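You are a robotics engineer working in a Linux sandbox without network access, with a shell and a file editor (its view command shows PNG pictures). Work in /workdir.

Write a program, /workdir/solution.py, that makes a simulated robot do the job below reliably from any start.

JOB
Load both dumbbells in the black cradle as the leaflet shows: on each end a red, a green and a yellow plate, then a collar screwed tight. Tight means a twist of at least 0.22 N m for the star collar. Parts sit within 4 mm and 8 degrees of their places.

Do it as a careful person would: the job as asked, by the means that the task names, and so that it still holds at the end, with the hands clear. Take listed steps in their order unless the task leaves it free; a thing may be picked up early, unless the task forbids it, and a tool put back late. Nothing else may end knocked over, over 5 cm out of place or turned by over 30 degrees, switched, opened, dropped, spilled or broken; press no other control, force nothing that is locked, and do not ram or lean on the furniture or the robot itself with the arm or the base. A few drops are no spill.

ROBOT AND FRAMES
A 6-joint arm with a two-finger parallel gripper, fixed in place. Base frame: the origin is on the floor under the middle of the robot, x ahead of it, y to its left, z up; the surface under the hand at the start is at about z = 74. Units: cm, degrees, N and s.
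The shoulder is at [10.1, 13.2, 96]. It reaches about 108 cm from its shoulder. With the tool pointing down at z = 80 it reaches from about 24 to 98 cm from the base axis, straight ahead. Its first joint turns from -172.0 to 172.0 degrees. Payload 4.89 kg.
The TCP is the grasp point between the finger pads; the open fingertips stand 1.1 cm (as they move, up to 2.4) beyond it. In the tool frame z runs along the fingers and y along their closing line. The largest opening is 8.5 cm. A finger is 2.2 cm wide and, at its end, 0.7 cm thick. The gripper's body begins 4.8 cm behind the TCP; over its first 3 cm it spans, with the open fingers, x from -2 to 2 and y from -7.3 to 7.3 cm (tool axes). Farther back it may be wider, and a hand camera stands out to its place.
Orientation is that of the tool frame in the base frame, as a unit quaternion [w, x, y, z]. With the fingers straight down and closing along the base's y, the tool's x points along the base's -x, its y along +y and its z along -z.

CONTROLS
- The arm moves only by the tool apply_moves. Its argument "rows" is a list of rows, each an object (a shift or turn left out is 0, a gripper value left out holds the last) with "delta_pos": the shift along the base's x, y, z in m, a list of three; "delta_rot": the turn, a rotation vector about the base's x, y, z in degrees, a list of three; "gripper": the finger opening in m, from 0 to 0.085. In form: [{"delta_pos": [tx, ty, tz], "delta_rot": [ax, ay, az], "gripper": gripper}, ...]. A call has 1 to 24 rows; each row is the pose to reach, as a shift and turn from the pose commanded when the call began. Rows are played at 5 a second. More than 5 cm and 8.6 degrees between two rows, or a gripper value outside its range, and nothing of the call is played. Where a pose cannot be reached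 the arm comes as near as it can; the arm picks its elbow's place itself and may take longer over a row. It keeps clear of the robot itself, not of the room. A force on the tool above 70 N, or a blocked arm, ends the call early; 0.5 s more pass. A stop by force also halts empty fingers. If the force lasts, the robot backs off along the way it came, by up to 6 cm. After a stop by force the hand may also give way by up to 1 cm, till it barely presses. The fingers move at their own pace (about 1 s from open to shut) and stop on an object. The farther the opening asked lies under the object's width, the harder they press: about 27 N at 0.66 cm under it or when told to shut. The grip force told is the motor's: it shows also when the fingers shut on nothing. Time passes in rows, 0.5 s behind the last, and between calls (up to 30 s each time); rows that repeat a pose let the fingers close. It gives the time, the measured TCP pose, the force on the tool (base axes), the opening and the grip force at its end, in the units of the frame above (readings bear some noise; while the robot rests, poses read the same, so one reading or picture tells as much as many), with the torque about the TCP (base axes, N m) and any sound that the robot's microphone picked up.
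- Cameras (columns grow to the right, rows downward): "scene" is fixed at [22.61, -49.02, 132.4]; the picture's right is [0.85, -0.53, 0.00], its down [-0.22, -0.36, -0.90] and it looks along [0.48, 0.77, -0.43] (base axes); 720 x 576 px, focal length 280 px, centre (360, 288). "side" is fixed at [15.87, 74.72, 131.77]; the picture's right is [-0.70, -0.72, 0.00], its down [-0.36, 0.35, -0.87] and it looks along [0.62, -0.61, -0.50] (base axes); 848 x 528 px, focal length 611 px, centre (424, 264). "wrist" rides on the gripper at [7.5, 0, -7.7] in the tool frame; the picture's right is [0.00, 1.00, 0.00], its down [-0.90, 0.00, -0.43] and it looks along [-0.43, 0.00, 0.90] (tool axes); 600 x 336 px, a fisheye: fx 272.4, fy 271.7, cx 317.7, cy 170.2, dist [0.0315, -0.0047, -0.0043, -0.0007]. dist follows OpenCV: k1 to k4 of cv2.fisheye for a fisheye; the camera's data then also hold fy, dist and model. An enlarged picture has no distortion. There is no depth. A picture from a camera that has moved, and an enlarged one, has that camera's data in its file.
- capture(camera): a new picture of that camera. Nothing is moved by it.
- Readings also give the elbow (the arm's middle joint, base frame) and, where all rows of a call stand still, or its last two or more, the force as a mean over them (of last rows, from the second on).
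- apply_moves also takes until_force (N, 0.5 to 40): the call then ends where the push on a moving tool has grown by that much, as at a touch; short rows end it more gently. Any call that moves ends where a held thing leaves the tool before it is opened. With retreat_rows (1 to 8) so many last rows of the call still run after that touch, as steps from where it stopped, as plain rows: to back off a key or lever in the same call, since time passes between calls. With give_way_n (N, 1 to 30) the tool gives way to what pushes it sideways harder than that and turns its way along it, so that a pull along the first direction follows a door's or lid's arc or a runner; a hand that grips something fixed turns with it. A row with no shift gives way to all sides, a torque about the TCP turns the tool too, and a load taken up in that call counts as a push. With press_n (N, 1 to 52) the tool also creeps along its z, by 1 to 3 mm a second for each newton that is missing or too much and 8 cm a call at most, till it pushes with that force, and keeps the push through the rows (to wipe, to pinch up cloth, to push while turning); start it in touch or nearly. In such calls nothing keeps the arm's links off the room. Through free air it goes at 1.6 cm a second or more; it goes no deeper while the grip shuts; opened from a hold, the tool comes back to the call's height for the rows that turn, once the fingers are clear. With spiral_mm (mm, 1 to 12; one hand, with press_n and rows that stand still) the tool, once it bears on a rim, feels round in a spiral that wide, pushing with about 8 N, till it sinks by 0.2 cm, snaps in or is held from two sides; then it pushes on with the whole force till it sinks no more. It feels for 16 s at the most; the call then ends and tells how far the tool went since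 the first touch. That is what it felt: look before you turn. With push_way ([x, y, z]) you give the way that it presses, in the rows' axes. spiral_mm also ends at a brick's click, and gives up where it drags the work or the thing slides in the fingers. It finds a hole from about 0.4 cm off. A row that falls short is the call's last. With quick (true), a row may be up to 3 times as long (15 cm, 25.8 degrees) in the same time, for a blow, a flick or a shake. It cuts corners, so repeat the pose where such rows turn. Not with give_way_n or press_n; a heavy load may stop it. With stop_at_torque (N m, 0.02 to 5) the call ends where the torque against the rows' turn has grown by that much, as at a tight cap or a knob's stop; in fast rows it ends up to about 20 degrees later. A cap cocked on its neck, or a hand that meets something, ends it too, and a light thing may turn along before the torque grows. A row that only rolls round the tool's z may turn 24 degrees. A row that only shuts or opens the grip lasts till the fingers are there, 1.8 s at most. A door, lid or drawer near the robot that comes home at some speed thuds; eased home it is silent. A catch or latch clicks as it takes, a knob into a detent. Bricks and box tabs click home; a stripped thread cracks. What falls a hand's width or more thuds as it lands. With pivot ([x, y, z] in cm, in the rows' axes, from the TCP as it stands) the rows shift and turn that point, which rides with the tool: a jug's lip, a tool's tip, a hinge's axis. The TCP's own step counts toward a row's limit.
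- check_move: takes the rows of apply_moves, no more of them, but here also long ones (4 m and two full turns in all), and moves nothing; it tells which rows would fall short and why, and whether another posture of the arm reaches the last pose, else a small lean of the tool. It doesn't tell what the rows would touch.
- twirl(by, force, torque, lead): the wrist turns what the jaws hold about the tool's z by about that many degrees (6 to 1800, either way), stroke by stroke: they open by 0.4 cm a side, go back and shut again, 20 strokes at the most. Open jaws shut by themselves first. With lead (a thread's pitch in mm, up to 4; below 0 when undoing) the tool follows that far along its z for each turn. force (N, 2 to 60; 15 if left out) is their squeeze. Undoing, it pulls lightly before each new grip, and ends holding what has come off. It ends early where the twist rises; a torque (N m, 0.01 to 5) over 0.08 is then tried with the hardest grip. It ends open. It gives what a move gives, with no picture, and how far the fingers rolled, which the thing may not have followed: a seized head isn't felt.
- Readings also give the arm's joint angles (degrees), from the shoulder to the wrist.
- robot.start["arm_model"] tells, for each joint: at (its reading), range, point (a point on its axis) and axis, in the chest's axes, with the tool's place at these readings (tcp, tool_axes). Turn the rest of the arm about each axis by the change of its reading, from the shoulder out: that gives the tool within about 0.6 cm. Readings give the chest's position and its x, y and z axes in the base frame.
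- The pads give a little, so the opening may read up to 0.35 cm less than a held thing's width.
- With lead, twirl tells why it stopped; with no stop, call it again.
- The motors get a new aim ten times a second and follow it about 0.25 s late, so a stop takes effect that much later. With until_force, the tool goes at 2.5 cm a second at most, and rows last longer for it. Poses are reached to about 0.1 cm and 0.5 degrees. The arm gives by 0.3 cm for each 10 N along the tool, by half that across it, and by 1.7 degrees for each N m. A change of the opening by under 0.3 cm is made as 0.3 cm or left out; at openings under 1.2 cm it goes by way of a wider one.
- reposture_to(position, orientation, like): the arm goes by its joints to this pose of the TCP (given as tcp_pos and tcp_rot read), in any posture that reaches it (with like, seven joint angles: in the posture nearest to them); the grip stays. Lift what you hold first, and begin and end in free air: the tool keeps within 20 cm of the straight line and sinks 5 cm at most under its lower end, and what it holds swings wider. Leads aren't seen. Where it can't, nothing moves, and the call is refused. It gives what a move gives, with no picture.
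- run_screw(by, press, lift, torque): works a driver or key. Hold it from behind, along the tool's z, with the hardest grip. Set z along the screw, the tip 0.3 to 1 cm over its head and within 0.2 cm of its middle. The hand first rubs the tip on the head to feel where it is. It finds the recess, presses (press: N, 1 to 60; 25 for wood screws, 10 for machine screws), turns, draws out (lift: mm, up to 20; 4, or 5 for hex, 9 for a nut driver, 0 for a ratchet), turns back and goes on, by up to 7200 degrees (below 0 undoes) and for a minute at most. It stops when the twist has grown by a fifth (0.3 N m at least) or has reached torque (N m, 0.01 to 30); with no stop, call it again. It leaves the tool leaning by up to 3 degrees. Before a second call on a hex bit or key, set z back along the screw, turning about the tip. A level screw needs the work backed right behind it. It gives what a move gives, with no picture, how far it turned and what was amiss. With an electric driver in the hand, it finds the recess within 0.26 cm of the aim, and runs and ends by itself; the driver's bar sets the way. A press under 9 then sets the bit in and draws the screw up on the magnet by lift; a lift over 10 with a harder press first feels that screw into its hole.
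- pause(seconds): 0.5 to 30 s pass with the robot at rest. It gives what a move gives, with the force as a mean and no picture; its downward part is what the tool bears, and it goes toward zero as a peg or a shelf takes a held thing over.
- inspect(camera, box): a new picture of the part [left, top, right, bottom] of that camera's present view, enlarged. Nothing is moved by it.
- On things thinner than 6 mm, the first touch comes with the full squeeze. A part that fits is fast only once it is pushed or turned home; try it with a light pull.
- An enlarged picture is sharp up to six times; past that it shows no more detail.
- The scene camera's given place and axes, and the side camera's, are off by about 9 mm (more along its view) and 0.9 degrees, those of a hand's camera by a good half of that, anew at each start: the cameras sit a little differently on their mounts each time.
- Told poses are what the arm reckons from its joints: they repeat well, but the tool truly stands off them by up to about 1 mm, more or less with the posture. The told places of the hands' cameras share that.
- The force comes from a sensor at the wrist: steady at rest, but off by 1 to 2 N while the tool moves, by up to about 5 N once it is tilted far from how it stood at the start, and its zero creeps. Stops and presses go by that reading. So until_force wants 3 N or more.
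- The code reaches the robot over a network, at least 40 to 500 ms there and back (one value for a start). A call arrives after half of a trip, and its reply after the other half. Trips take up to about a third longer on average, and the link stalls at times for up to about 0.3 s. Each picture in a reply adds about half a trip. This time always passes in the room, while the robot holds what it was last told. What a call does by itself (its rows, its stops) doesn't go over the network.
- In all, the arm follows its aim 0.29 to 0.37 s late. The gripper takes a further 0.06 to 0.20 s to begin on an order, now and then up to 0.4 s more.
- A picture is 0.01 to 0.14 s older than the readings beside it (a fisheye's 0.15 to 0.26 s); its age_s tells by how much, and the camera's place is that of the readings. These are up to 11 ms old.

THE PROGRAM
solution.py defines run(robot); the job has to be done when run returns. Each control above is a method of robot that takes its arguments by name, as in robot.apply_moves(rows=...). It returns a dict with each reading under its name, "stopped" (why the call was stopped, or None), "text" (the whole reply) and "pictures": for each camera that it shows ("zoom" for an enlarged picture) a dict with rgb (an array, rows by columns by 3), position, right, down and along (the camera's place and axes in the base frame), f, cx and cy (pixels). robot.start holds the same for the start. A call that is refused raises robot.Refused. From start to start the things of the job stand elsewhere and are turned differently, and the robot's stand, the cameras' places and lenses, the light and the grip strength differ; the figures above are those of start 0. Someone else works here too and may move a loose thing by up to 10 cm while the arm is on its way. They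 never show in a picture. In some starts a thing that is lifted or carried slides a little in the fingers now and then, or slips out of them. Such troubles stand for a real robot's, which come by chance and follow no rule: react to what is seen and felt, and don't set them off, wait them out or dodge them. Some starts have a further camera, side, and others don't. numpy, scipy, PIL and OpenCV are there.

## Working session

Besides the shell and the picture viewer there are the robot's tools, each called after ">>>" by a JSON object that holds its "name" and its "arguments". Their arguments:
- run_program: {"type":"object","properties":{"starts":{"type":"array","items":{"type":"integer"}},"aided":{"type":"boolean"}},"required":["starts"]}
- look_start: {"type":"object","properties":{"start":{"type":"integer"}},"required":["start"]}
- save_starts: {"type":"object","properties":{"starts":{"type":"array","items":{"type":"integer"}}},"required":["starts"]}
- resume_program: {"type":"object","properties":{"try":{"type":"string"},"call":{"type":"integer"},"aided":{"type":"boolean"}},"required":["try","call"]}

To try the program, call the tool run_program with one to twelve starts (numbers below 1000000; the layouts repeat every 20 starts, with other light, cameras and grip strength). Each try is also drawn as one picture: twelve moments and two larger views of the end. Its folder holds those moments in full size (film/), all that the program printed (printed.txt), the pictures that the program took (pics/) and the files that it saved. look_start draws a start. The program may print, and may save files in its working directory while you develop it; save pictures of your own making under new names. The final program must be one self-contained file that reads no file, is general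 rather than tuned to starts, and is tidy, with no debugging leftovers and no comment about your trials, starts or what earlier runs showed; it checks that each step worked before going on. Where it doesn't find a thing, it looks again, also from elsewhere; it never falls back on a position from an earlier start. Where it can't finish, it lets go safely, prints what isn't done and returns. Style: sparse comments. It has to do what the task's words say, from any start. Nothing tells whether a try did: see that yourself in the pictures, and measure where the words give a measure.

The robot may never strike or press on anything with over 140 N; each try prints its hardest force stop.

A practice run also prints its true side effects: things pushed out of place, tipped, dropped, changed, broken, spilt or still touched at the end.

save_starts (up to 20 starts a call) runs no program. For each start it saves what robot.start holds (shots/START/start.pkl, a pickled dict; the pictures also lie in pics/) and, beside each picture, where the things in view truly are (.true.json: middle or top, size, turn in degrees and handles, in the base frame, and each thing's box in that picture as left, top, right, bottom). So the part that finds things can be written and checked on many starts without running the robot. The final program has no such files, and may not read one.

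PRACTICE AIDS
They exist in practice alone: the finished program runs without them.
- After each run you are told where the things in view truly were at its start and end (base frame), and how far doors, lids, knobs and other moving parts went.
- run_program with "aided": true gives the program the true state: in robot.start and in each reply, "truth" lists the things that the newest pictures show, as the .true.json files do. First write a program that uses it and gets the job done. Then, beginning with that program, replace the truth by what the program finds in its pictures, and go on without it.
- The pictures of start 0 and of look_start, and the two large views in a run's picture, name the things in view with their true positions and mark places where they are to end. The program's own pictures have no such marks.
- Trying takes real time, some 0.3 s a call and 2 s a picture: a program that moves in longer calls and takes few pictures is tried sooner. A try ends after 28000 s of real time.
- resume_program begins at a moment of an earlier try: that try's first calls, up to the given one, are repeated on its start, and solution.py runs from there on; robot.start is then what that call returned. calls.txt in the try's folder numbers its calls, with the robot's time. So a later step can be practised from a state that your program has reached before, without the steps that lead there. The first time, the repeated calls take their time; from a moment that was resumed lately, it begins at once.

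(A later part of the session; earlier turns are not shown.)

View /tmp/end046_0.png

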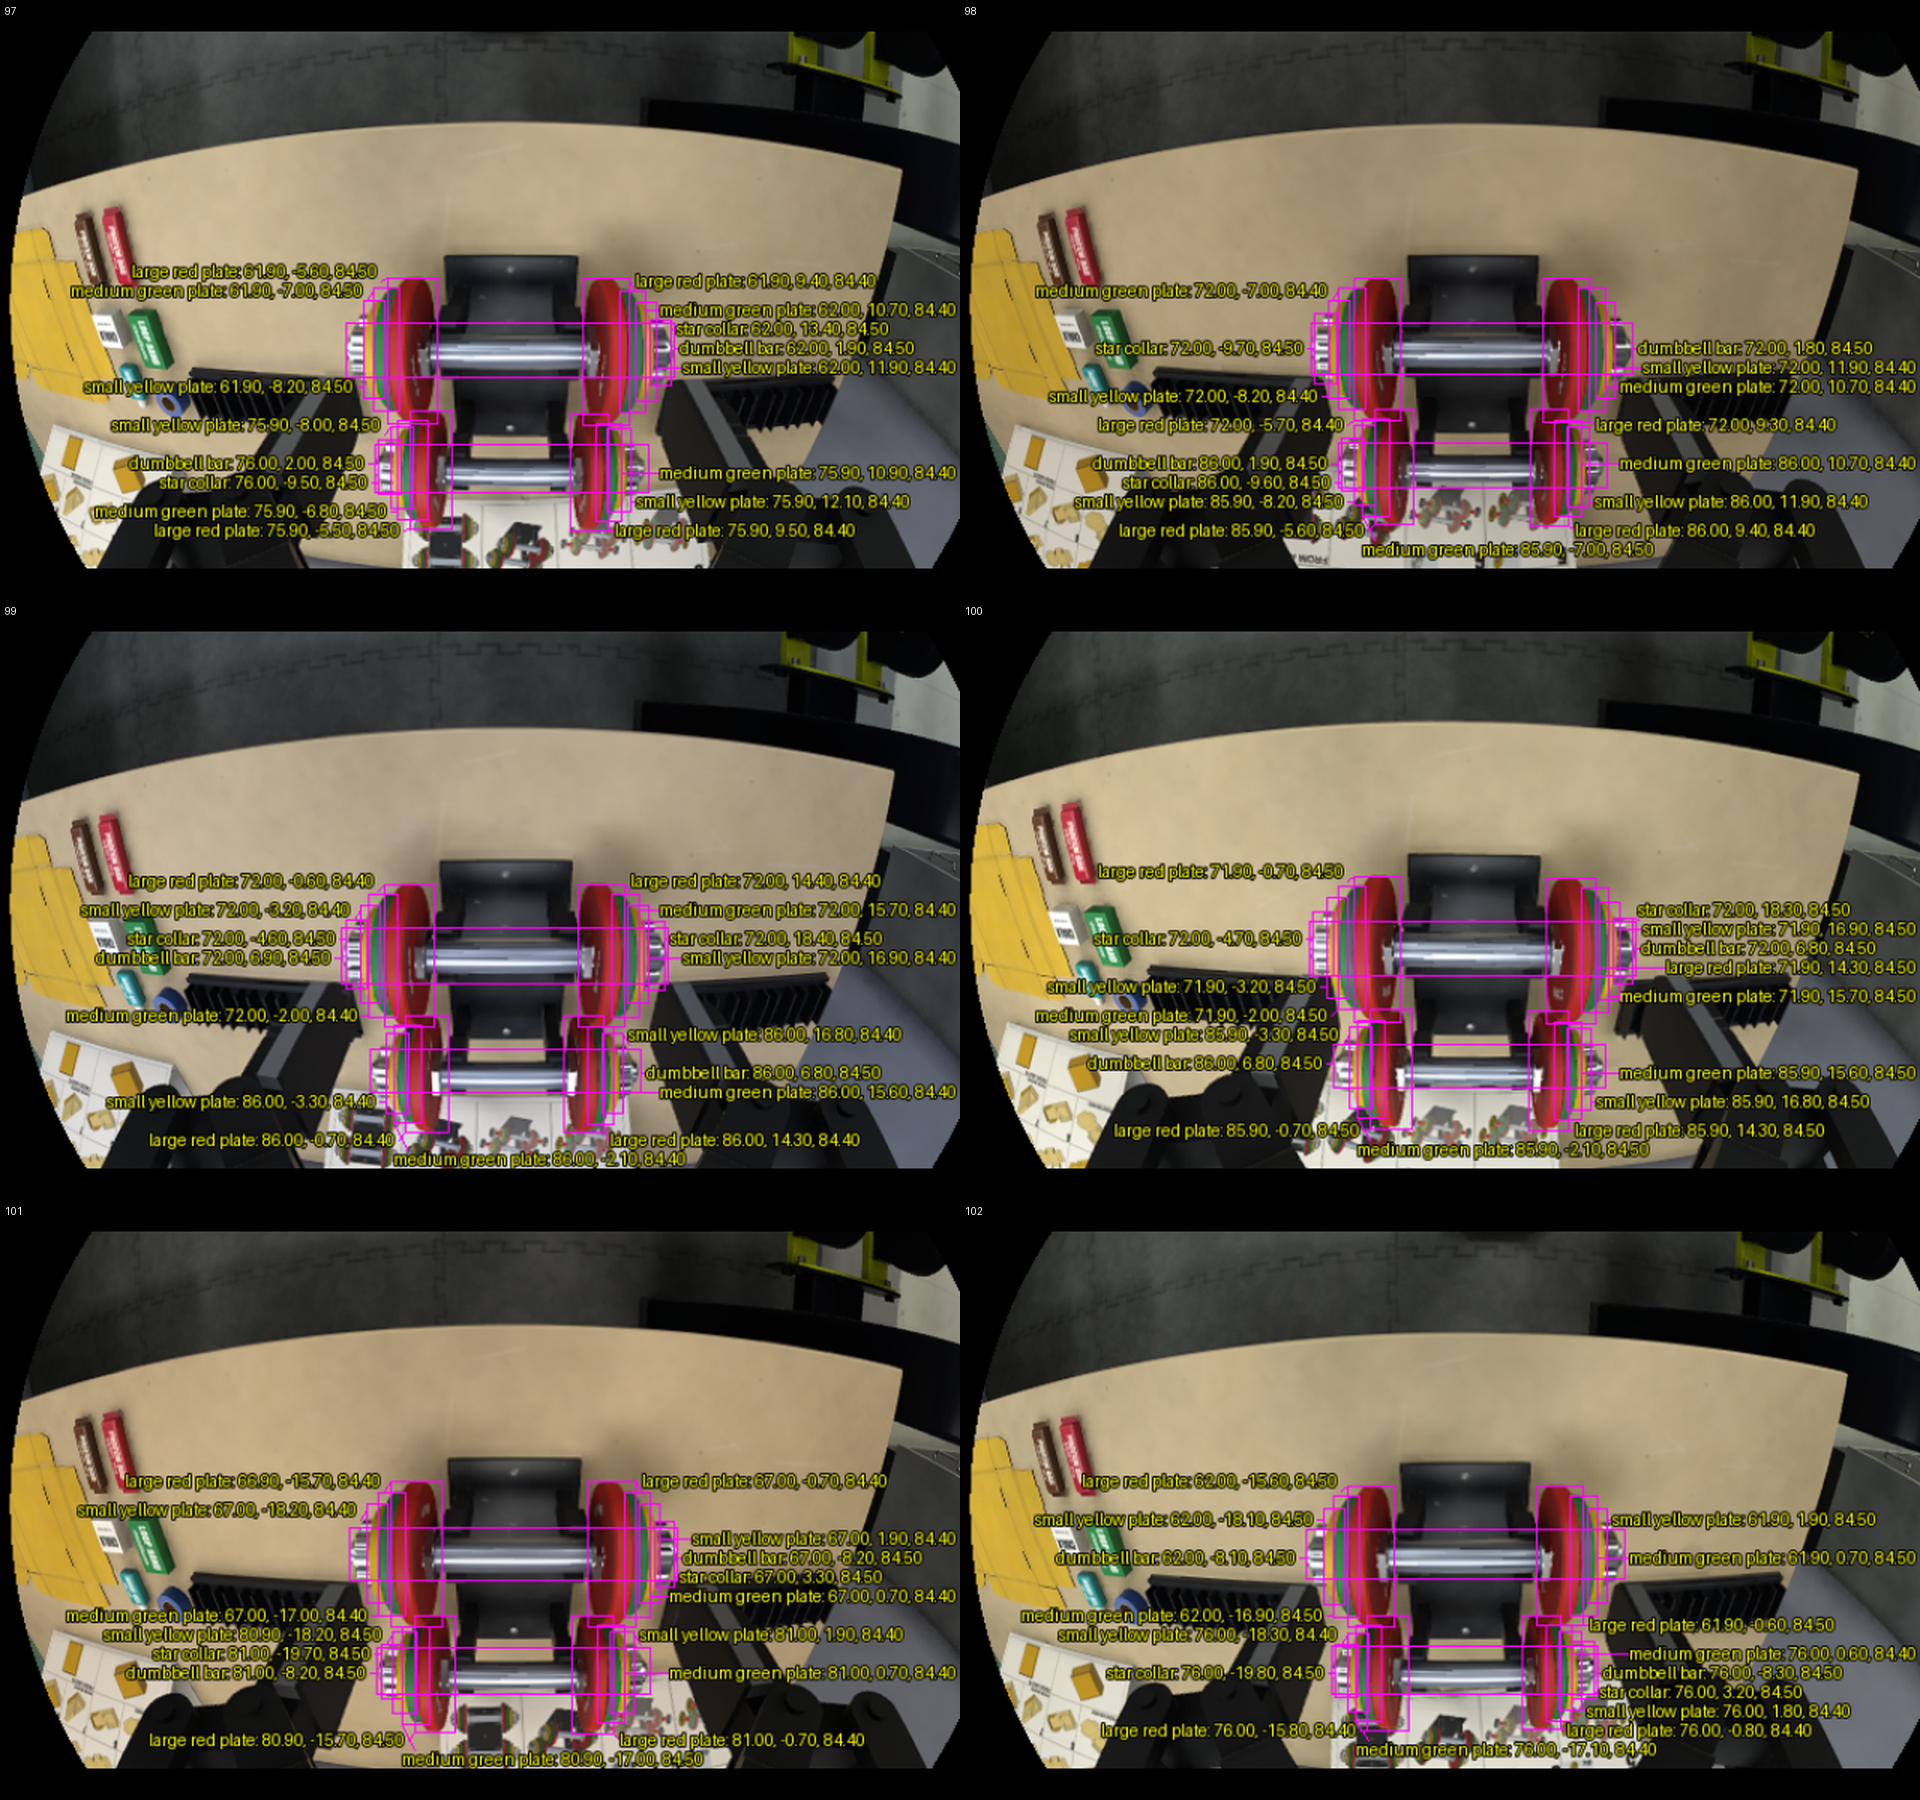

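View /tmp/end046_1.png

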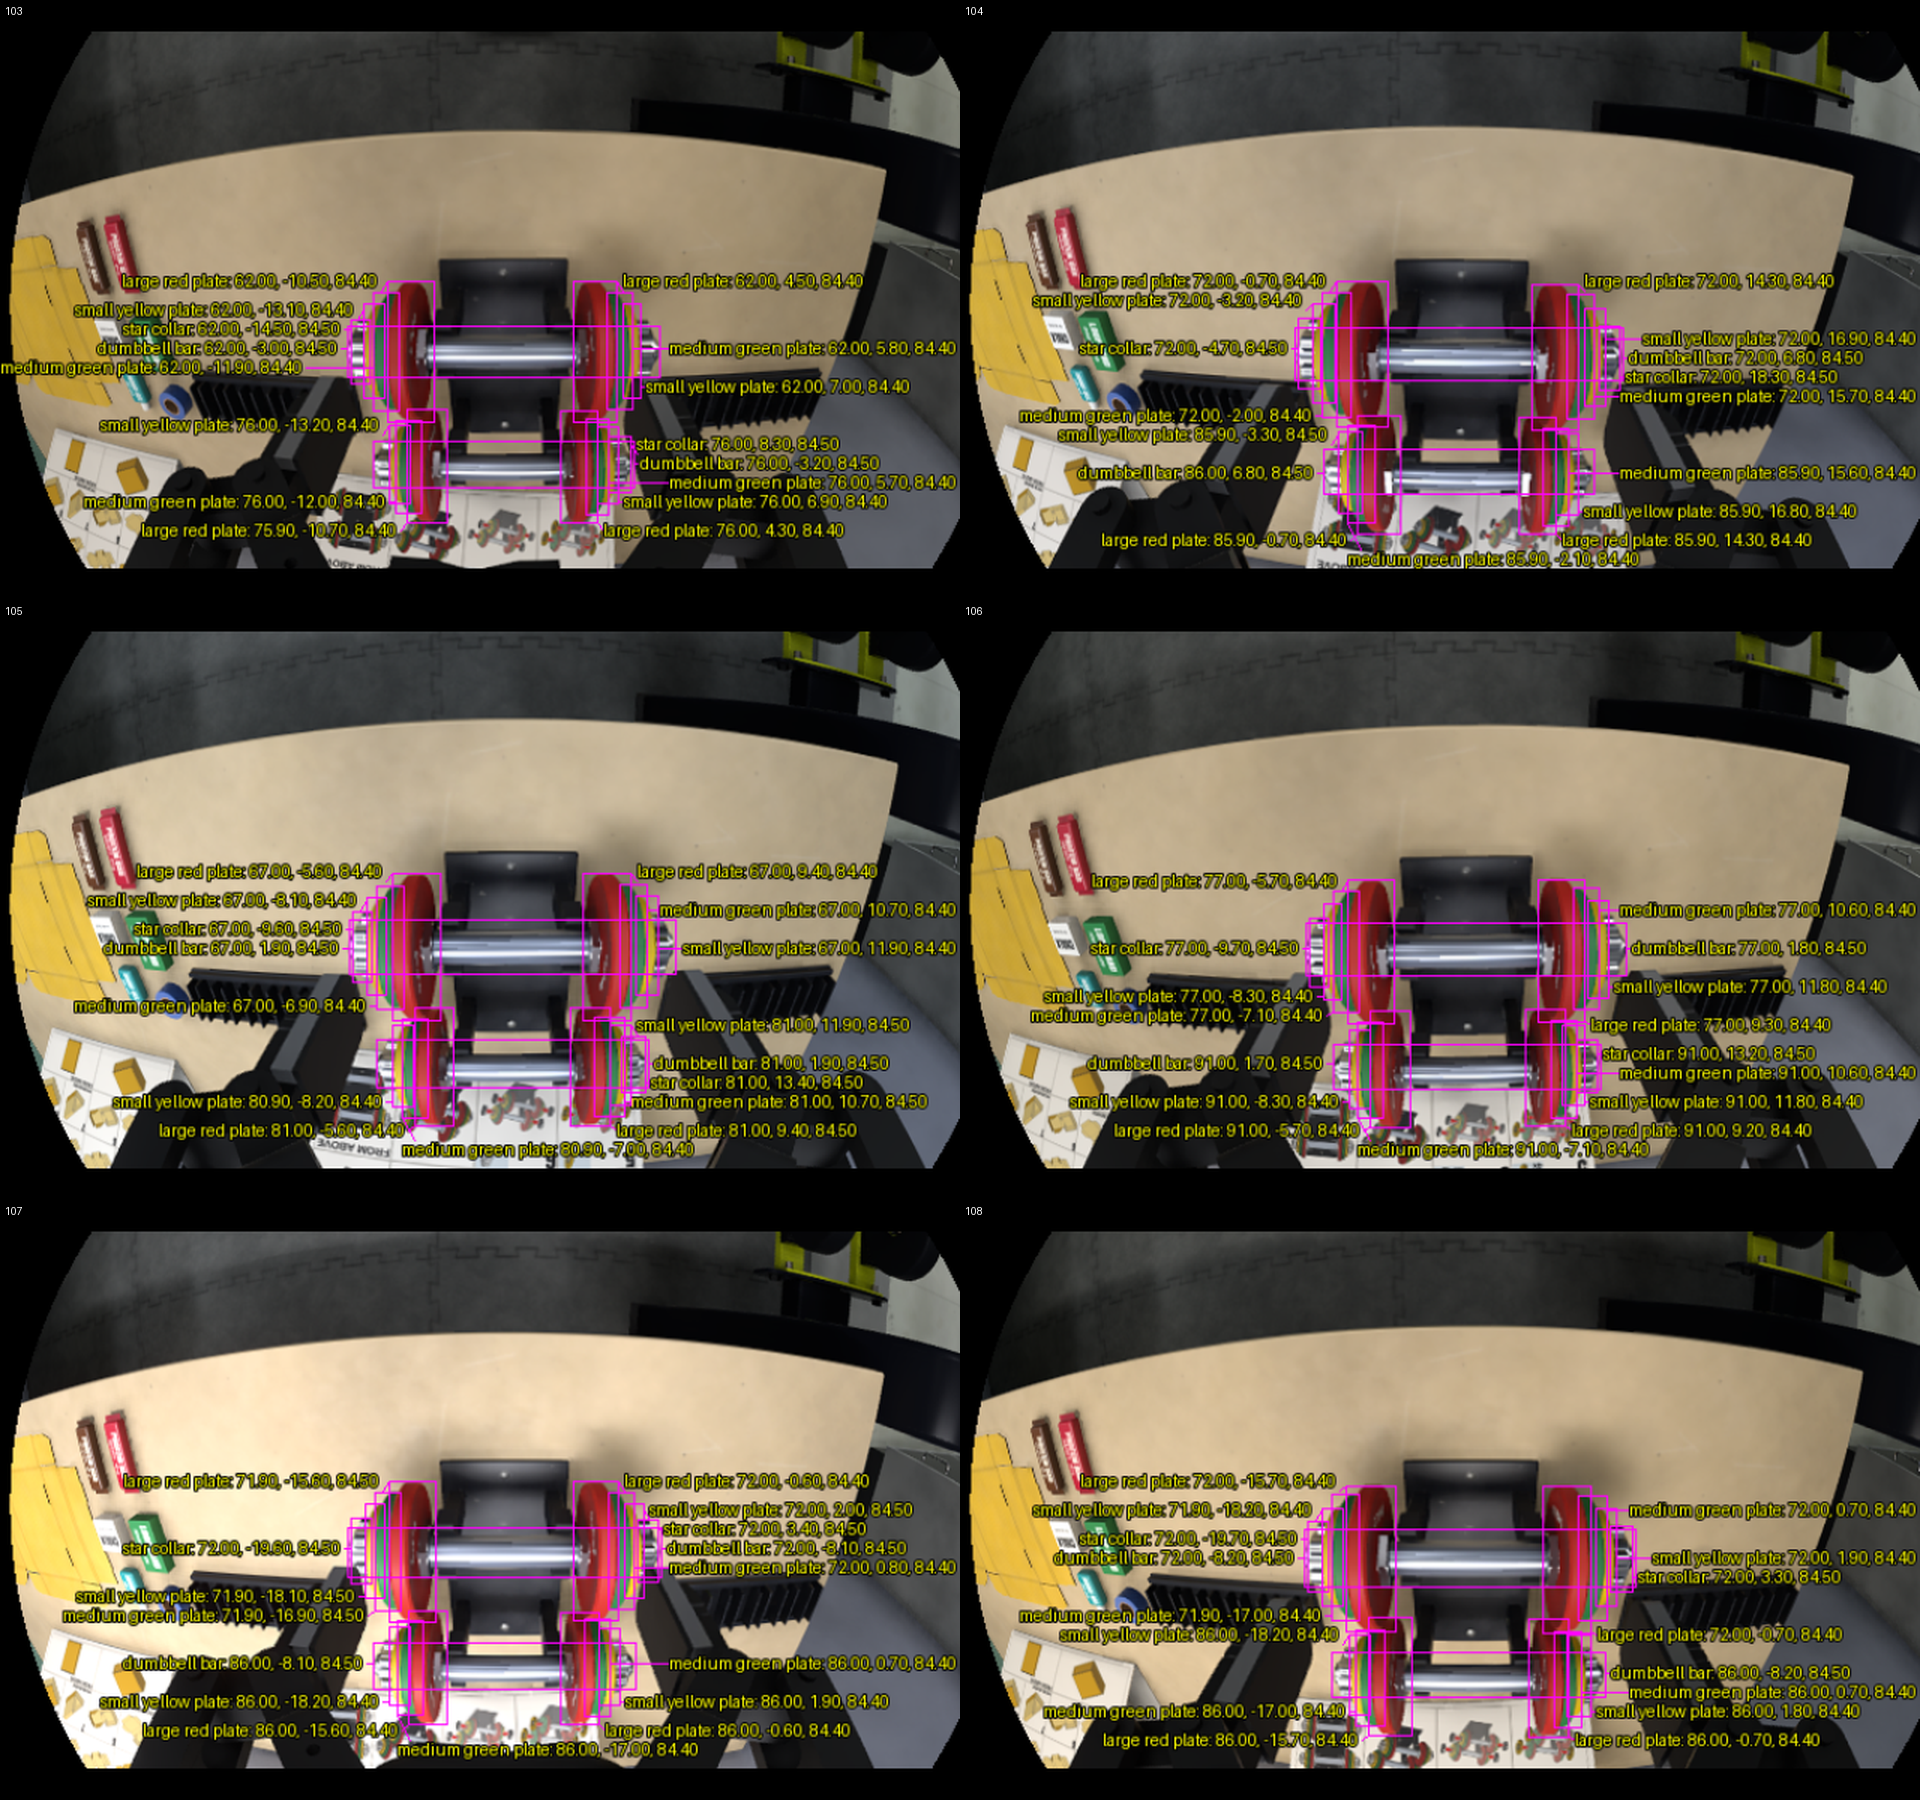

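>>> {"name": "run_program", "arguments": {"starts": [109,130,111,112,113,114,115,116,150,137,139,143]}}

```text
start 109: the program ran to its end; ended at 2276 s after 1005 calls; force stops 0; side effects: none; picture: runs/047_start109/film.png
truly, at the start (base frame, cm): dumbbell bar middle [67.1, 33.1, 76.1], turned 176.0 degrees; large red plate middle [91.5, 44.1, 80.3], turned 0.0 degrees; medium green plate middle [91.5, 48.5, 79.6], turned 0.0 degrees; small yellow plate middle [91.5, 39.7, 78.6], turned 0.0 degrees; large red plate middle [91.5, 26.5, 80.3], turned 0.0 degrees; medium green plate middle [91.5, 35.3, 79.6], turned 0.0 degrees; small yellow plate middle [91.5, 30.9, 78.6], turned 0.0 degrees; dumbbell bar middle [74.3, -16.3, 76.1], turned 72.0 degrees; large red plate middle [91.5, -21.3, 80.3], turned 0.0 degrees; medium green plate middle [91.5, -16.9, 79.6], turned 0.0 degrees; small yellow plate middle [91.5, -12.5, 78.6], turned 0.0 degrees; large red plate middle [91.5, -25.7, 80.3], turned 0.0 degrees; medium green plate middle [91.5, -30.1, 79.6], turned 0.0 degrees; small yellow plate middle [91.5, -34.5, 78.6], turned 0.0 degrees; star collar middle [102.3, -3.9, 74.9], turned -83.0 degrees; star collar middle [82.9, 18.3, 74.9], turned -177.0 degrees
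truly, at the end (base frame, cm): dumbbell bar middle [77.0, 6.9, 84.5], turned 180.0 degrees; large red plate middle [76.9, 14.4, 84.4], turned -180.0 degrees; medium green plate middle [76.9, 15.8, 84.4], turned -180.0 degrees; small yellow plate middle [76.9, 17.0, 84.4], turned -180.0 degrees; large red plate middle [91.0, 14.3, 84.4], turned 180.0 degrees; medium green plate middle [91.0, 15.6, 84.4], turned 180.0 degrees; small yellow plate middle [91.0, 16.8, 84.4], turned 180.0 degrees; dumbbell bar middle [91.0, 6.8, 84.5], turned 180.0 degrees; large red plate middle [91.0, -0.7, 84.4], turned -180.0 degrees; medium green plate middle [91.0, -2.1, 84.4], turned -180.0 degrees; small yellow plate middle [91.0, -3.3, 84.4], turned -180.0 degrees; large red plate middle [76.9, -0.6, 84.5], turned 180.0 degrees; medium green plate middle [76.9, -1.9, 84.5], turned 180.0 degrees; small yellow plate middle [76.9, -3.1, 84.5], turned 180.0 degrees; star collar middle [77.0, -4.6, 84.5], turned 180.0 degrees; star collar middle [91.0, 18.3, 84.5], turned -180.0 degrees
Setback in lay_bar: a bar has been moved.
Both dumbbells are loaded; their collars were tightened with 0.33, 0.33, 0.31, 0.34 N m.

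start 130: the program ran to its end; ended at 2087 s after 938 calls; force stops 0; side effects: none; picture: runs/047_start130/film.png
truly, at the start (base frame, cm): dumbbell bar middle [63.7, -29.7, 76.1], turned 131.0 degrees; large red plate middle [81.8, -33.5, 80.3], turned 0.0 degrees; medium green plate middle [84.9, -30.4, 79.6], turned 0.0 degrees; small yellow plate middle [78.6, -36.6, 78.6], turned 0.0 degrees; large red plate middle [69.3, -45.9, 80.3], turned 0.0 degrees; medium green plate middle [75.5, -39.7, 79.6], turned 0.0 degrees; small yellow plate middle [72.4, -42.8, 78.6], turned 0.0 degrees; dumbbell bar middle [24.4, -69.7, 76.1], turned 65.0 degrees; large red plate middle [35.5, -79.7, 80.3], turned 0.0 degrees; medium green plate middle [38.6, -76.6, 79.6], turned 0.0 degrees; small yellow plate middle [41.7, -73.5, 78.6], turned 0.0 degrees; large red plate middle [32.4, -82.9, 80.3], turned 0.0 degrees; medium green plate middle [29.3, -86.0, 79.6], turned 0.0 degrees; small yellow plate middle [26.2, -89.1, 78.6], turned 0.0 degrees; star collar middle [34.5, -52.9, 74.9], turned -91.0 degrees; star collar middle [69.7, -58.4, 74.9], turned -107.0 degrees
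truly, at the end (base frame, cm): dumbbell bar middle [45.2, -49.6, 84.5], turned 135.0 degrees; large red plate middle [50.4, -44.2, 84.4], turned 135.0 degrees; medium green plate middle [51.4, -43.3, 84.4], turned 135.0 degrees; small yellow plate middle [52.2, -42.4, 84.4], turned 135.0 degrees; large red plate middle [60.4, -54.1, 84.4], turned 135.0 degrees; medium green plate middle [61.3, -53.2, 84.4], turned 135.0 degrees; small yellow plate middle [62.2, -52.3, 84.4], turned 135.0 degrees; dumbbell bar middle [55.1, -59.5, 84.5], turned 135.0 degrees; large red plate middle [49.8, -64.7, 84.4], turned 135.0 degrees; medium green plate middle [48.8, -65.7, 84.4], turned 135.0 degrees; small yellow plate middle [48.0, -66.5, 84.4], turned 135.0 degrees; large red plate middle [39.8, -54.8, 84.4], turned 135.0 degrees; medium green plate middle [38.9, -55.8, 84.4], turned 135.0 degrees; small yellow plate middle [38.0, -56.6, 84.5], turned 135.0 degrees; star collar middle [37.0, -57.7, 84.5], turned 135.0 degrees; star collar middle [63.2, -51.3, 84.5], turned 135.0 degrees
Both dumbbells are loaded; their collars were tightened with 0.40, 0.36, 0.32, 0.33 N m.

start 111: the program ran to its end; ended at 1969 s after 850 calls; force stops 0; side effects: none; picture: runs/047_start111/film.png
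truly, at the start (base frame, cm): dumbbell bar middle [62.2, 21.3, 76.1], turned -178.0 degrees; large red plate middle [86.5, 34.1, 80.3], turned 0.0 degrees; medium green plate middle [86.5, 38.5, 79.6], turned 0.0 degrees; small yellow plate middle [86.5, 29.7, 78.6], turned 0.0 degrees; large red plate middle [86.5, 16.5, 80.3], turned 0.0 degrees; medium green plate middle [86.5, 25.3, 79.6], turned 0.0 degrees; small yellow plate middle [86.5, 20.9, 78.6], turned 0.0 degrees; dumbbell bar middle [67.3, -31.6, 76.1], turned 83.0 degrees; large red plate middle [86.5, -31.3, 80.3], turned 0.0 degrees; medium green plate middle [86.5, -26.9, 79.6], turned 0.0 degrees; small yellow plate middle [86.5, -22.5, 78.6], turned 0.0 degrees; large red plate middle [86.5, -35.7, 80.3], turned 0.0 degrees; medium green plate middle [86.5, -40.1, 79.6], turned 0.0 degrees; small yellow plate middle [86.5, -44.5, 78.6], turned 0.0 degrees; star collar middle [94.2, -14.1, 74.9], turned -61.0 degrees; star collar middle [71.7, 17.7, 74.9], turned 31.0 degrees
truly, at the end (base frame, cm): dumbbell bar middle [86.0, -3.3, 84.5], turned 0.0 degrees; large red plate middle [71.9, 4.5, 84.5], turned 180.0 degrees; medium green plate middle [71.9, 5.8, 84.5], turned 180.0 degrees; small yellow plate middle [71.9, 7.0, 84.5], turned 180.0 degrees; large red plate middle [86.0, 4.2, 84.4], turned 0.0 degrees; medium green plate middle [86.0, 5.6, 84.4], turned 0.0 degrees; small yellow plate middle [86.0, 6.8, 84.4], turned 0.0 degrees; dumbbell bar middle [72.0, -3.0, 84.5], turned 180.0 degrees; large red plate middle [86.0, -10.8, 84.4], turned 0.0 degrees; medium green plate middle [86.0, -12.1, 84.4], turned 0.0 degrees; small yellow plate middle [86.0, -13.3, 84.4], turned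 0.0 degrees; large red plate middle [71.9, -10.5, 84.5], turned 180.0 degrees; medium green plate middle [71.9, -11.9, 84.5], turned 180.0 degrees; small yellow plate middle [72.0, -13.1, 84.5], turned 180.0 degrees; star collar middle [72.0, -14.5, 84.5], turned 180.0 degrees; star collar middle [72.0, 8.5, 84.5], turned 0.0 degrees
Both dumbbells are loaded; their collars were tightened with 0.34, 0.35, 0.33, 0.41 N m.

start 112: the program ran to its end; ended at 2151 s after 905 calls; force stops 0; side effects: none; picture: runs/047_start112/film.png
truly, at the start (base frame, cm): dumbbell bar middle [66.8, 34.0, 76.1], turned -163.0 degrees; large red plate middle [81.5, 44.1, 80.3], turned 0.0 degrees; medium green plate middle [81.5, 48.5, 79.6], turned 0.0 degrees; small yellow plate middle [81.5, 39.7, 78.6], turned 0.0 degrees; large red plate middle [81.5, 26.5, 80.3], turned 0.0 degrees; medium green plate middle [81.5, 35.3, 79.6], turned 0.0 degrees; small yellow plate middle [81.5, 30.9, 78.6], turned 0.0 degrees; dumbbell bar middle [70.6, -15.8, 76.1], turned 95.0 degrees; large red plate middle [81.5, -21.3, 80.3], turned 0.0 degrees; medium green plate middle [81.5, -16.9, 79.6], turned 0.0 degrees; small yellow plate middle [81.5, -12.5, 78.6], turned 0.0 degrees; large red plate middle [81.5, -25.7, 80.3], turned 0.0 degrees; medium green plate middle [81.5, -30.1, 79.6], turned 0.0 degrees; small yellow plate middle [81.5, -34.5, 78.6], turned 0.0 degrees; star collar middle [58.6, -15.4, 74.9], turned -147.0 degrees; star collar middle [55.6, 34.5, 74.9], turned -7.0 degrees
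truly, at the end (base frame, cm): dumbbell bar middle [81.0, 6.9, 84.5], turned 0.0 degrees; large red plate middle [67.0, 14.3, 84.4], turned 0.0 degrees; medium green plate middle [67.0, 15.6, 84.4], turned 0.0 degrees; small yellow plate middle [67.0, 16.8, 84.4], turned 0.0 degrees; large red plate middle [81.0, 14.4, 84.4], turned 0.0 degrees; medium green plate middle [81.0, 15.7, 84.4], turned 0.0 degrees; small yellow plate middle [81.0, 16.9, 84.4], turned 0.0 degrees; dumbbell bar middle [67.0, 6.8, 84.5], turned 0.0 degrees; large red plate middle [81.0, -0.6, 84.4], turned 0.0 degrees; medium green plate middle [81.0, -2.0, 84.4], turned 0.0 degrees; small yellow plate middle [81.0, -3.2, 84.4], turned 0.0 degrees; large red plate middle [67.0, -0.7, 84.4], turned 0.0 degrees; medium green plate middle [67.0, -2.1, 84.4], turned 0.0 degrees; small yellow plate middle [67.0, -3.3, 84.4], turned 0.0 degrees; star collar middle [67.0, -4.7, 84.5], turned -180.0 degrees; star collar middle [81.0, 18.4, 84.5], turned 180.0 degrees
Setback in load_plate: stopped in row 6: the held thing left the tool; the commanded pose is now the measured one.
Both dumbbells are loaded; their collars were tightened with 0.32, 0.37, 0.37, 0.33 N m.

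start 113: the program ran to its end; ended at 1936 s after 900 calls; force stops 0; side effects: none; picture: runs/047_start113/film.png
truly, at the start (base frame, cm): dumbbell bar middle [60.2, 19.5, 76.1], turned -168.0 degrees; large red plate middle [81.5, 29.1, 80.3], turned 0.0 degrees; medium green plate middle [81.5, 33.5, 79.6], turned 0.0 degrees; small yellow plate middle [81.5, 24.7, 78.6], turned 0.0 degrees; large red plate middle [81.5, 11.5, 80.3], turned 0.0 degrees; medium green plate middle [81.5, 20.3, 79.6], turned 0.0 degrees; small yellow plate middle [81.5, 15.9, 78.6], turned 0.0 degrees; dumbbell bar middle [59.1, -37.8, 76.1], turned 96.0 degrees; large red plate middle [81.5, -36.3, 80.3], turned 0.0 degrees; medium green plate middle [81.5, -31.9, 79.6], turned 0.0 degrees; small yellow plate middle [81.5, -27.5, 78.6], turned 0.0 degrees; large red plate middle [81.5, -40.7, 80.3], turned 0.0 degrees; medium green plate middle [81.5, -45.1, 79.6], turned 0.0 degrees; small yellow plate middle [81.5, -49.5, 78.6], turned 0.0 degrees; star collar middle [56.7, -16.2, 74.9], turned 74.0 degrees; star collar middle [56.5, -1.2, 74.9], turned 136.0 degrees
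truly, at the end (base frame, cm): dumbbell bar middle [81.0, -8.1, 84.5], turned 0.0 degrees; large red plate middle [67.0, -0.7, 84.4], turned 0.0 degrees; medium green plate middle [67.0, 0.7, 84.4], turned 0.0 degrees; small yellow plate middle [67.0, 1.9, 84.4], turned 0.0 degrees; large red plate middle [81.0, -0.6, 84.4], turned 0.0 degrees; medium green plate middle [81.0, 0.7, 84.4], turned 0.0 degrees; small yellow plate middle [81.0, 1.9, 84.4], turned 0.0 degrees; dumbbell bar middle [67.0, -8.2, 84.5], turned 0.0 degrees; large red plate middle [81.0, -15.6, 84.4], turned 0.0 degrees; medium green plate middle [81.0, -17.0, 84.4], turned 0.0 degrees; small yellow plate middle [81.0, -18.2, 84.4], turned 0.0 degrees; large red plate middle [67.0, -15.7, 84.4], turned 0.0 degrees; medium green plate middle [66.9, -17.0, 84.5], turned 0.0 degrees; small yellow plate middle [66.9, -18.2, 84.4], turned 0.0 degrees; star collar middle [67.0, -19.7, 84.5], turned 0.0 degrees; star collar middle [67.0, 3.3, 84.5], turned -180.0 degrees
Both dumbbells are loaded; their collars were tightened with 0.38, 0.34, 0.37, 0.36 N m.

start 114: the program ran to its end; ended at 2310 s after 925 calls; force stops 0; side effects: none; picture: runs/047_start114/film.png
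truly, at the start (base frame, cm): dumbbell bar middle [58.8, 21.9, 76.1], turned 160.0 degrees; large red plate middle [76.5, 34.1, 80.3], turned 0.0 degrees; medium green plate middle [76.5, 38.5, 79.6], turned 0.0 degrees; small yellow plate middle [76.5, 29.7, 78.6], turned 0.0 degrees; large red plate middle [76.5, 16.5, 80.3], turned 0.0 degrees; medium green plate middle [76.5, 25.3, 79.6], turned 0.0 degrees; small yellow plate middle [76.5, 20.9, 78.6], turned 0.0 degrees; dumbbell bar middle [52.6, -34.2, 76.1], turned 107.0 degrees; large red plate middle [76.5, -31.3, 80.3], turned 0.0 degrees; medium green plate middle [76.5, -26.9, 79.6], turned 0.0 degrees; small yellow plate middle [76.5, -22.5, 78.6], turned 0.0 degrees; large red plate middle [76.5, -35.7, 80.3], turned 0.0 degrees; medium green plate middle [76.5, -40.1, 79.6], turned 0.0 degrees; small yellow plate middle [76.5, -44.5, 78.6], turned 0.0 degrees; star collar middle [63.9, -29.9, 74.9], turned -49.0 degrees; star collar middle [88.5, -2.2, 74.9], turned -169.0 degrees
truly, at the end (base frame, cm): dumbbell bar middle [62.0, -3.2, 84.5], turned 0.0 degrees; large red plate middle [62.0, 4.3, 84.4], turned 0.0 degrees; medium green plate middle [62.0, 5.6, 84.4], turned 0.0 degrees; small yellow plate middle [62.0, 6.8, 84.4], turned 0.0 degrees; large red plate middle [76.0, 4.3, 84.4], turned 180.0 degrees; medium green plate middle [76.0, 5.6, 84.4], turned 0.0 degrees; small yellow plate middle [76.0, 6.8, 84.4], turned 180.0 degrees; dumbbell bar middle [76.0, -3.2, 84.5], turned 180.0 degrees; large red plate middle [75.9, -10.7, 84.4], turned -180.0 degrees; medium green plate middle [75.9, -12.1, 84.4], turned -180.0 degrees; small yellow plate middle [76.0, -13.3, 84.4],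 turned -180.0 degrees; large red plate middle [62.0, -10.7, 84.4], turned 0.0 degrees; medium green plate middle [62.0, -12.1, 84.4], turned 0.0 degrees; small yellow plate middle [62.0, -13.3, 84.4], turned 0.0 degrees; star collar middle [76.0, -14.7, 84.5], turned -180.0 degrees; star collar middle [62.0, -14.7, 84.5], turned 0.0 degrees
Both dumbbells are loaded; their collars were tightened with 0.43, 0.34, 0.31, 0.40 N m.

start 115: the program ran to its end; ended at 1934 s after 869 calls; force stops 0; side effects: none; picture: runs/047_start115/film.png
truly, at the start (base frame, cm): dumbbell bar middle [62.7, 31.5, 76.1], turned 178.0 degrees; large red plate middle [86.5, 39.1, 80.3], turned 0.0 degrees; medium green plate middle [86.5, 43.5, 79.6], turned 0.0 degrees; small yellow plate middle [86.5, 34.7, 78.6], turned 0.0 degrees; large red plate middle [86.5, 21.5, 80.3], turned 0.0 degrees; medium green plate middle [86.5, 30.3, 79.6], turned 0.0 degrees; small yellow plate middle [86.5, 25.9, 78.6], turned 0.0 degrees; dumbbell bar middle [71.1, -28.9, 76.1], turned 79.0 degrees; large red plate middle [86.5, -26.3, 80.3], turned 0.0 degrees; medium green plate middle [86.5, -21.9, 79.6], turned 0.0 degrees; small yellow plate middle [86.5, -17.5, 78.6], turned 0.0 degrees; large red plate middle [86.5, -30.7, 80.3], turned 0.0 degrees; medium green plate middle [86.5, -35.1, 79.6], turned 0.0 degrees; small yellow plate middle [86.5, -39.5, 78.6], turned 0.0 degrees; star collar middle [75.4, -10.2, 74.9], turned -175.0 degrees; star collar middle [73.8, 17.8, 74.9], turned 6.0 degrees
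truly, at the end (base frame, cm): dumbbell bar middle [72.0, 1.9, 84.5], turned 0.0 degrees; large red plate middle [72.0, 9.4, 84.5], turned 0.0 degrees; medium green plate middle [72.0, 10.7, 84.5], turned 0.0 degrees; small yellow plate middle [72.0, 11.9, 84.5], turned 0.0 degrees; large red plate middle [85.9, 9.4, 84.5], turned 180.0 degrees; medium green plate middle [85.9, 10.8, 84.5], turned 180.0 degrees; small yellow plate middle [85.9, 12.0, 84.5], turned 180.0 degrees; dumbbell bar middle [86.0, 1.9, 84.5], turned -180.0 degrees; large red plate middle [86.0, -5.6, 84.6], turned 180.0 degrees; medium green plate middle [86.0, -6.9, 84.5], turned 180.0 degrees; small yellow plate middle [86.0, -8.1, 84.6], turned 180.0 degrees; large red plate middle [72.0, -5.6, 84.5], turned 0.0 degrees; medium green plate middle [72.0, -7.0, 84.5], turned 0.0 degrees; small yellow plate middle [72.0, -8.2, 84.5], turned 0.0 degrees; star collar middle [86.0, -9.6, 84.5], turned 0.0 degrees; star collar middle [72.0, 13.4, 84.5], turned -180.0 degrees
Both dumbbells are loaded; their collars were tightened with 0.35, 0.38, 0.43, 0.45 N m.

start 116: the program ran to its end; ended at 2625 s after 1081 calls; force stops 0; side effects: none; picture: runs/047_start116/film.png
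truly, at the start (base frame, cm): dumbbell bar middle [57.4, 13.9, 76.1], turned -168.0 degrees; large red plate middle [81.5, 24.1, 80.3], turned 0.0 degrees; medium green plate middle [81.5, 28.5, 79.6], turned 0.0 degrees; small yellow plate middle [81.5, 19.7, 78.6], turned 0.0 degrees; large red plate middle [81.5, 6.5, 80.3], turned 0.0 degrees; medium green plate middle [81.5, 15.3, 79.6], turned 0.0 degrees; small yellow plate middle [81.5, 10.9, 78.6], turned 0.0 degrees; dumbbell bar middle [56.7, -42.5, 76.1], turned 85.0 degrees; large red plate middle [81.5, -41.3, 80.3], turned 0.0 degrees; medium green plate middle [81.5, -36.9, 79.6], turned 0.0 degrees; small yellow plate middle [81.5, -32.5, 78.6], turned 0.0 degrees; large red plate middle [81.5, -45.7, 80.3], turned 0.0 degrees; medium green plate middle [81.5, -50.1, 79.6], turned 0.0 degrees; small yellow plate middle [81.5, -54.5, 78.6], turned 0.0 degrees; star collar middle [68.1, -31.4, 74.9], turned 34.0 degrees; star collar middle [84.5, -0.8, 74.9], turned 72.0 degrees
truly, at the end (base frame, cm): dumbbell bar middle [81.0, -13.1, 84.5], turned 0.0 degrees; large red plate middle [67.0, -5.7, 84.4], turned 180.0 degrees; medium green plate middle [66.9, -4.3, 84.4], turned 0.0 degrees; small yellow plate middle [66.9, -3.1, 84.4], turned 180.0 degrees; large red plate middle [81.0, -5.6, 84.5], turned 0.0 degrees; medium green plate middle [81.0, -4.2, 84.5], turned 0.0 degrees; small yellow plate middle [81.0, -3.0, 84.5], turned 0.0 degrees; dumbbell bar middle [67.0, -13.2, 84.5], turned 180.0 degrees; large red plate middle [80.9, -20.6, 84.5], turned 0.0 degrees; medium green plate middle [80.9, -21.9, 84.5], turned 0.0 degrees; small yellow plate middle [80.9, -23.1, 84.5], turned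 0.0 degrees; large red plate middle [66.9, -20.6, 84.4], turned -180.0 degrees; medium green plate middle [66.9, -22.0, 84.4], turned -180.0 degrees; small yellow plate middle [66.9, -23.2, 84.4], turned -180.0 degrees; star collar middle [81.0, -24.6, 84.5], turned 180.0 degrees; star collar middle [67.0, -24.6, 84.5], turned 0.0 degrees
Setback in lay_bar: a bar has been moved.
Setback in load_plate: stopped in row 4: the held thing left the tool; the commanded pose is now the measured one.
Setback in load_plate: stopped in row 5: the held thing left the tool; the commanded pose is now the measured one.
Setback in mount_collar: stopped in row 6: the held thing left the tool; the commanded pose is now the measured one.
Both dumbbells are loaded; their collars were tightened with 0.32, 0.34, 0.31, 0.32 N m.

start 150: the program ran to its end; ended at 2315 s after 1095 calls; force stops 0; side effects: none; picture: runs/047_start150/film.png
truly, at the start (base frame, cm): dumbbell bar middle [63.7, -29.7, 76.1], turned 131.0 degrees; large red plate middle [81.8, -33.5, 80.3], turned 0.0 degrees; medium green plate middle [84.9, -30.4, 79.6], turned 0.0 degrees; small yellow plate middle [78.6, -36.6, 78.6], turned 0.0 degrees; large red plate middle [69.3, -45.9, 80.3], turned 0.0 degrees; medium green plate middle [75.5, -39.7, 79.6], turned 0.0 degrees; small yellow plate middle [72.4, -42.8, 78.6], turned 0.0 degrees; dumbbell bar middle [24.4, -69.7, 76.1], turned 65.0 degrees; large red plate middle [35.5, -79.7, 80.3], turned 0.0 degrees; medium green plate middle [38.6, -76.6, 79.6], turned 0.0 degrees; small yellow plate middle [41.7, -73.5, 78.6], turned 0.0 degrees; large red plate middle [32.4, -82.9, 80.3], turned 0.0 degrees; medium green plate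 middle [29.3, -86.0, 79.6], turned 0.0 degrees; small yellow plate middle [26.2, -89.1, 78.6], turned 0.0 degrees; star collar middle [34.5, -52.9, 74.9], turned -91.0 degrees; star collar middle [69.7, -58.4, 74.9], turned -107.0 degrees
truly, at the end (base frame, cm): dumbbell bar middle [45.3, -49.4, 84.5], turned 135.0 degrees; large red plate middle [50.6, -44.1, 84.5], turned 135.0 degrees; medium green plate middle [51.5, -43.1, 84.4], turned 135.0 degrees; small yellow plate middle [52.4, -42.3, 84.4], turned 135.0 degrees; large red plate middle [60.4, -54.2, 84.4], turned -45.0 degrees; medium green plate middle [61.3, -53.2, 84.4], turned -45.0 degrees; small yellow plate middle [62.2, -52.4, 84.4], turned -45.0 degrees; dumbbell bar middle [55.1, -59.5, 84.5], turned -45.0 degrees; large red plate middle [49.8, -64.7, 84.4], turned -45.0 degrees; medium green plate middle [48.8, -65.7, 84.4], turned -45.0 degrees; small yellow plate middle [48.0, -66.5, 84.4], turned -45.0 degrees; large red plate middle [40.0, -54.7, 84.5], turned 135.0 degrees; medium green plate middle [39.0, -55.6, 84.5], turned 135.0 degrees; small yellow plate middle [38.2, -56.5, 84.5], turned 135.0 degrees; star collar middle [37.2, -57.5, 84.5], turned 135.0 degrees; star collar middle [63.2, -51.3, 84.5], turned 135.0 degrees
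Setback in load_plate: stopped in row 6: the held thing left the tool; the commanded pose is now the measured one.
Setback in mount_collar: stopped in row 6: the held thing left the tool; the commanded pose is now the measured one.
Setback in mount_collar: stopped in row 8: the held thing left the tool; the commanded pose is now the measured one.
Both dumbbells are loaded; their collars were tightened with 0.41, 0.34, 0.33, 0.34 N m.

start 137: the program ran to its end; ended at 1956 s after 887 calls; force stops 0; side effects: none; picture: runs/047_start137/film.png
truly, at the start (base frame, cm): dumbbell bar middle [55.6, 27.3, 76.1], turned 173.0 degrees; large red plate middle [76.5, 39.1, 80.3], turned 0.0 degrees; medium green plate middle [76.5, 43.5, 79.6], turned 0.0 degrees; small yellow plate middle [76.5, 34.7, 78.6], turned 0.0 degrees; large red plate middle [76.5, 21.5, 80.3], turned 0.0 degrees; medium green plate middle [76.5, 30.3, 79.6], turned 0.0 degrees; small yellow plate middle [76.5, 25.9, 78.6], turned 0.0 degrees; dumbbell bar middle [50.1, -18.5, 76.1], turned 90.0 degrees; large red plate middle [76.5, -26.3, 80.3], turned 0.0 degrees; medium green plate middle [76.5, -21.9, 79.6], turned 0.0 degrees; small yellow plate middle [76.5, -17.5, 78.6], turned 0.0 degrees; large red plate middle [76.5, -30.7, 80.3], turned 0.0 degrees; medium green plate middle [76.5, -35.1, 79.6], turned 0.0 degrees; small yellow plate middle [76.5, -39.5, 78.6], turned 0.0 degrees; star collar middle [77.1, -11.1, 74.9], turned -12.0 degrees; star collar middle [51.6, 5.3, 74.9], turned 23.0 degrees
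truly, at the end (base frame, cm): dumbbell bar middle [62.0, 1.8, 84.5], turned 0.0 degrees; large red plate middle [62.0, 9.3, 84.4], turned 180.0 degrees; medium green plate middle [62.0, 10.6, 84.4], turned 180.0 degrees; small yellow plate middle [62.0, 11.8, 84.4], turned 180.0 degrees; large red plate middle [76.0, 9.3, 84.4], turned 0.0 degrees; medium green plate middle [76.0, 10.7, 84.4], turned 0.0 degrees; small yellow plate middle [76.0, 11.9, 84.4], turned 0.0 degrees; dumbbell bar middle [76.0, 1.8, 84.5], turned 0.0 degrees; large red plate middle [75.9, -5.7, 84.5], turned 0.0 degrees; medium green plate middle [75.9, -7.0, 84.5], turned 0.0 degrees; small yellow plate middle [75.9, -8.2, 84.5], turned 0.0 degrees; large red plate middle [62.0, -5.7, 84.4], turned 0.0 degrees; medium green plate middle [62.0, -7.1, 84.4], turned 0.0 degrees; small yellow plate middle [62.0, -8.3, 84.4], turned -168.0 degrees; star collar middle [76.0, -9.7, 84.5], turned 0.0 degrees; star collar middle [62.0, 13.3, 84.5], turned 0.0 degrees
Setback in bring_out_collar: a collar has been moved.
Both dumbbells are loaded; their collars were tightened with 0.38, 0.38, 0.48, 0.35 N m.

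start 139: the program ran to its end; ended at 2393 s after 978 calls; force stops 0; side effects: none; picture: runs/047_start139/film.png
truly, at the start (base frame, cm): dumbbell bar middle [66.3, 35.6, 76.1], turned 179.0 degrees; large red plate middle [86.5, 44.1, 80.3], turned 0.0 degrees; medium green plate middle [86.5, 48.5, 79.6], turned 0.0 degrees; small yellow plate middle [86.5, 39.7, 78.6], turned 0.0 degrees; large red plate middle [86.5, 26.5, 80.3], turned 0.0 degrees; medium green plate middle [86.5, 35.3, 79.6], turned 0.0 degrees; small yellow plate middle [86.5, 30.9, 78.6], turned 0.0 degrees; dumbbell bar middle [63.4, -14.5, 76.1], turned 74.0 degrees; large red plate middle [86.5, -21.3, 80.3], turned 0.0 degrees; medium green plate middle [86.5, -16.9, 79.6], turned 0.0 degrees; small yellow plate middle [86.5, -12.5, 78.6], turned 0.0 degrees; large red plate middle [86.5, -25.7, 80.3], turned 0.0 degrees; medium green plate middle [86.5, -30.1, 79.6], turned 0.0 degrees; small yellow plate middle [86.5, -34.5, 78.6], turned 0.0 degrees; star collar middle [90.4, -5.8, 74.9], turned 49.0 degrees; star collar middle [60.8, 17.5, 74.9], turned -10.0 degrees
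truly, at the end (base frame, cm): dumbbell bar middle [86.0, 6.9, 84.5], turned -180.0 degrees; large red plate middle [72.0, 14.3, 84.4], turned 0.0 degrees; medium green plate middle [72.0, 15.6, 84.4], turned 180.0 degrees; small yellow plate middle [72.0, 16.8, 84.4], turned 180.0 degrees; large red plate middle [85.9, 14.4, 84.5], turned 180.0 degrees; medium green plate middle [85.9, 15.7, 84.5], turned 180.0 degrees; small yellow plate middle [85.9, 16.9, 84.4], turned 180.0 degrees; dumbbell bar middle [72.0, 6.8, 84.5], turned 0.0 degrees; large red plate middle [85.9, -0.6, 84.5], turned -180.0 degrees; medium green plate middle [85.9, -2.0, 84.5], turned -180.0 degrees; small yellow plate middle [85.9, -3.2, 84.5], turned -180.0 degrees; large red plate middle [72.0, -0.7, 84.4], turned 0.0 degrees; medium green plate middle [72.0, -2.1, 84.4], turned 0.0 degrees; small yellow plate middle [72.0, -3.3, 84.4], turned -180.0 degrees; star collar middle [72.0, 18.3, 84.5], turned 0.0 degrees; star collar middle [72.0, -4.7, 84.5], turned 0.0 degrees
Setback in load_plate: stopped in row 5: the held thing left the tool; the commanded pose is now the measured one.
Setback in mount_collar: stopped in row 8: the held thing left the tool; the commanded pose is now the measured one.
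Setback in mount_collar: stopped in row 8: the held thing left the tool; the commanded pose is now the measured one.
Both dumbbells are loaded; their collars were tightened with 0.40, 0.36, 0.40, 0.42 N m.

start 143: the program ran to its end; ended at 1865 s after 873 calls; force stops 0; side effects: none; picture: runs/047_start143/film.png
truly, at the start (base frame, cm): dumbbell bar middle [57.7, 27.5, 76.1], turned -177.0 degrees; large red plate middle [76.5, 34.1, 80.3], turned 0.0 degrees; medium green plate middle [76.5, 38.5, 79.6], turned 0.0 degrees; small yellow plate middle [76.5, 29.7, 78.6], turned 0.0 degrees; large red plate middle [76.5, 16.5, 80.3], turned 0.0 degrees; medium green plate middle [76.5, 25.3, 79.6], turned 0.0 degrees; small yellow plate middle [76.5, 20.9, 78.6], turned 0.0 degrees; dumbbell bar middle [55.4, -34.8, 76.1], turned 113.0 degrees; large red plate middle [76.5, -31.3, 80.3], turned 0.0 degrees; medium green plate middle [76.5, -26.9, 79.6], turned 0.0 degrees; small yellow plate middle [76.5, -22.5, 78.6], turned 0.0 degrees; large red plate middle [76.5, -35.7, 80.3], turned 0.0 degrees; medium green plate middle [76.5, -40.1, 79.6], turned 0.0 degrees; small yellow plate middle [76.5, -44.5, 78.6], turned 0.0 degrees; star collar middle [76.0, -14.8, 74.9], turned -154.0 degrees; star collar middle [65.7, 31.3, 74.9], turned 15.0 degrees
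truly, at the end (base frame, cm): dumbbell bar middle [76.0, -3.2, 84.5], turned 0.0 degrees; large red plate middle [61.9, 4.5, 84.5], turned 180.0 degrees; medium green plate middle [61.9, 5.9, 84.5], turned 180.0 degrees; small yellow plate middle [61.9, 7.1, 84.5], turned 180.0 degrees; large red plate middle [76.0, 4.3, 84.4], turned 0.0 degrees; medium green plate middle [76.0, 5.7, 84.4], turned 0.0 degrees; small yellow plate middle [76.0, 6.9, 84.4], turned 0.0 degrees; dumbbell bar middle [62.0, -3.0, 84.5], turned 180.0 degrees; large red plate middle [75.9, -10.7, 84.4], turned 0.0 degrees; medium green plate middle [75.9, -12.0, 84.5], turned 0.0 degrees; small yellow plate middle [75.9, -13.2, 84.5], turned 0.0 degrees; large red plate middle [62.0, -10.5, 84.6], turned -180.0 degrees; medium green plate middle [61.9, -11.8, 84.5], turned -180.0 degrees; small yellow plate middle [62.0, -13.0, 84.6], turned -180.0 degrees; star collar middle [62.0, -14.5, 84.5], turned 0.0 degrees; star collar middle [76.0, 8.3, 84.5], turned 0.0 degrees
Both dumbbells are loaded; their collars were tightened with 0.35, 0.35, 0.39, 0.39 N m.
```

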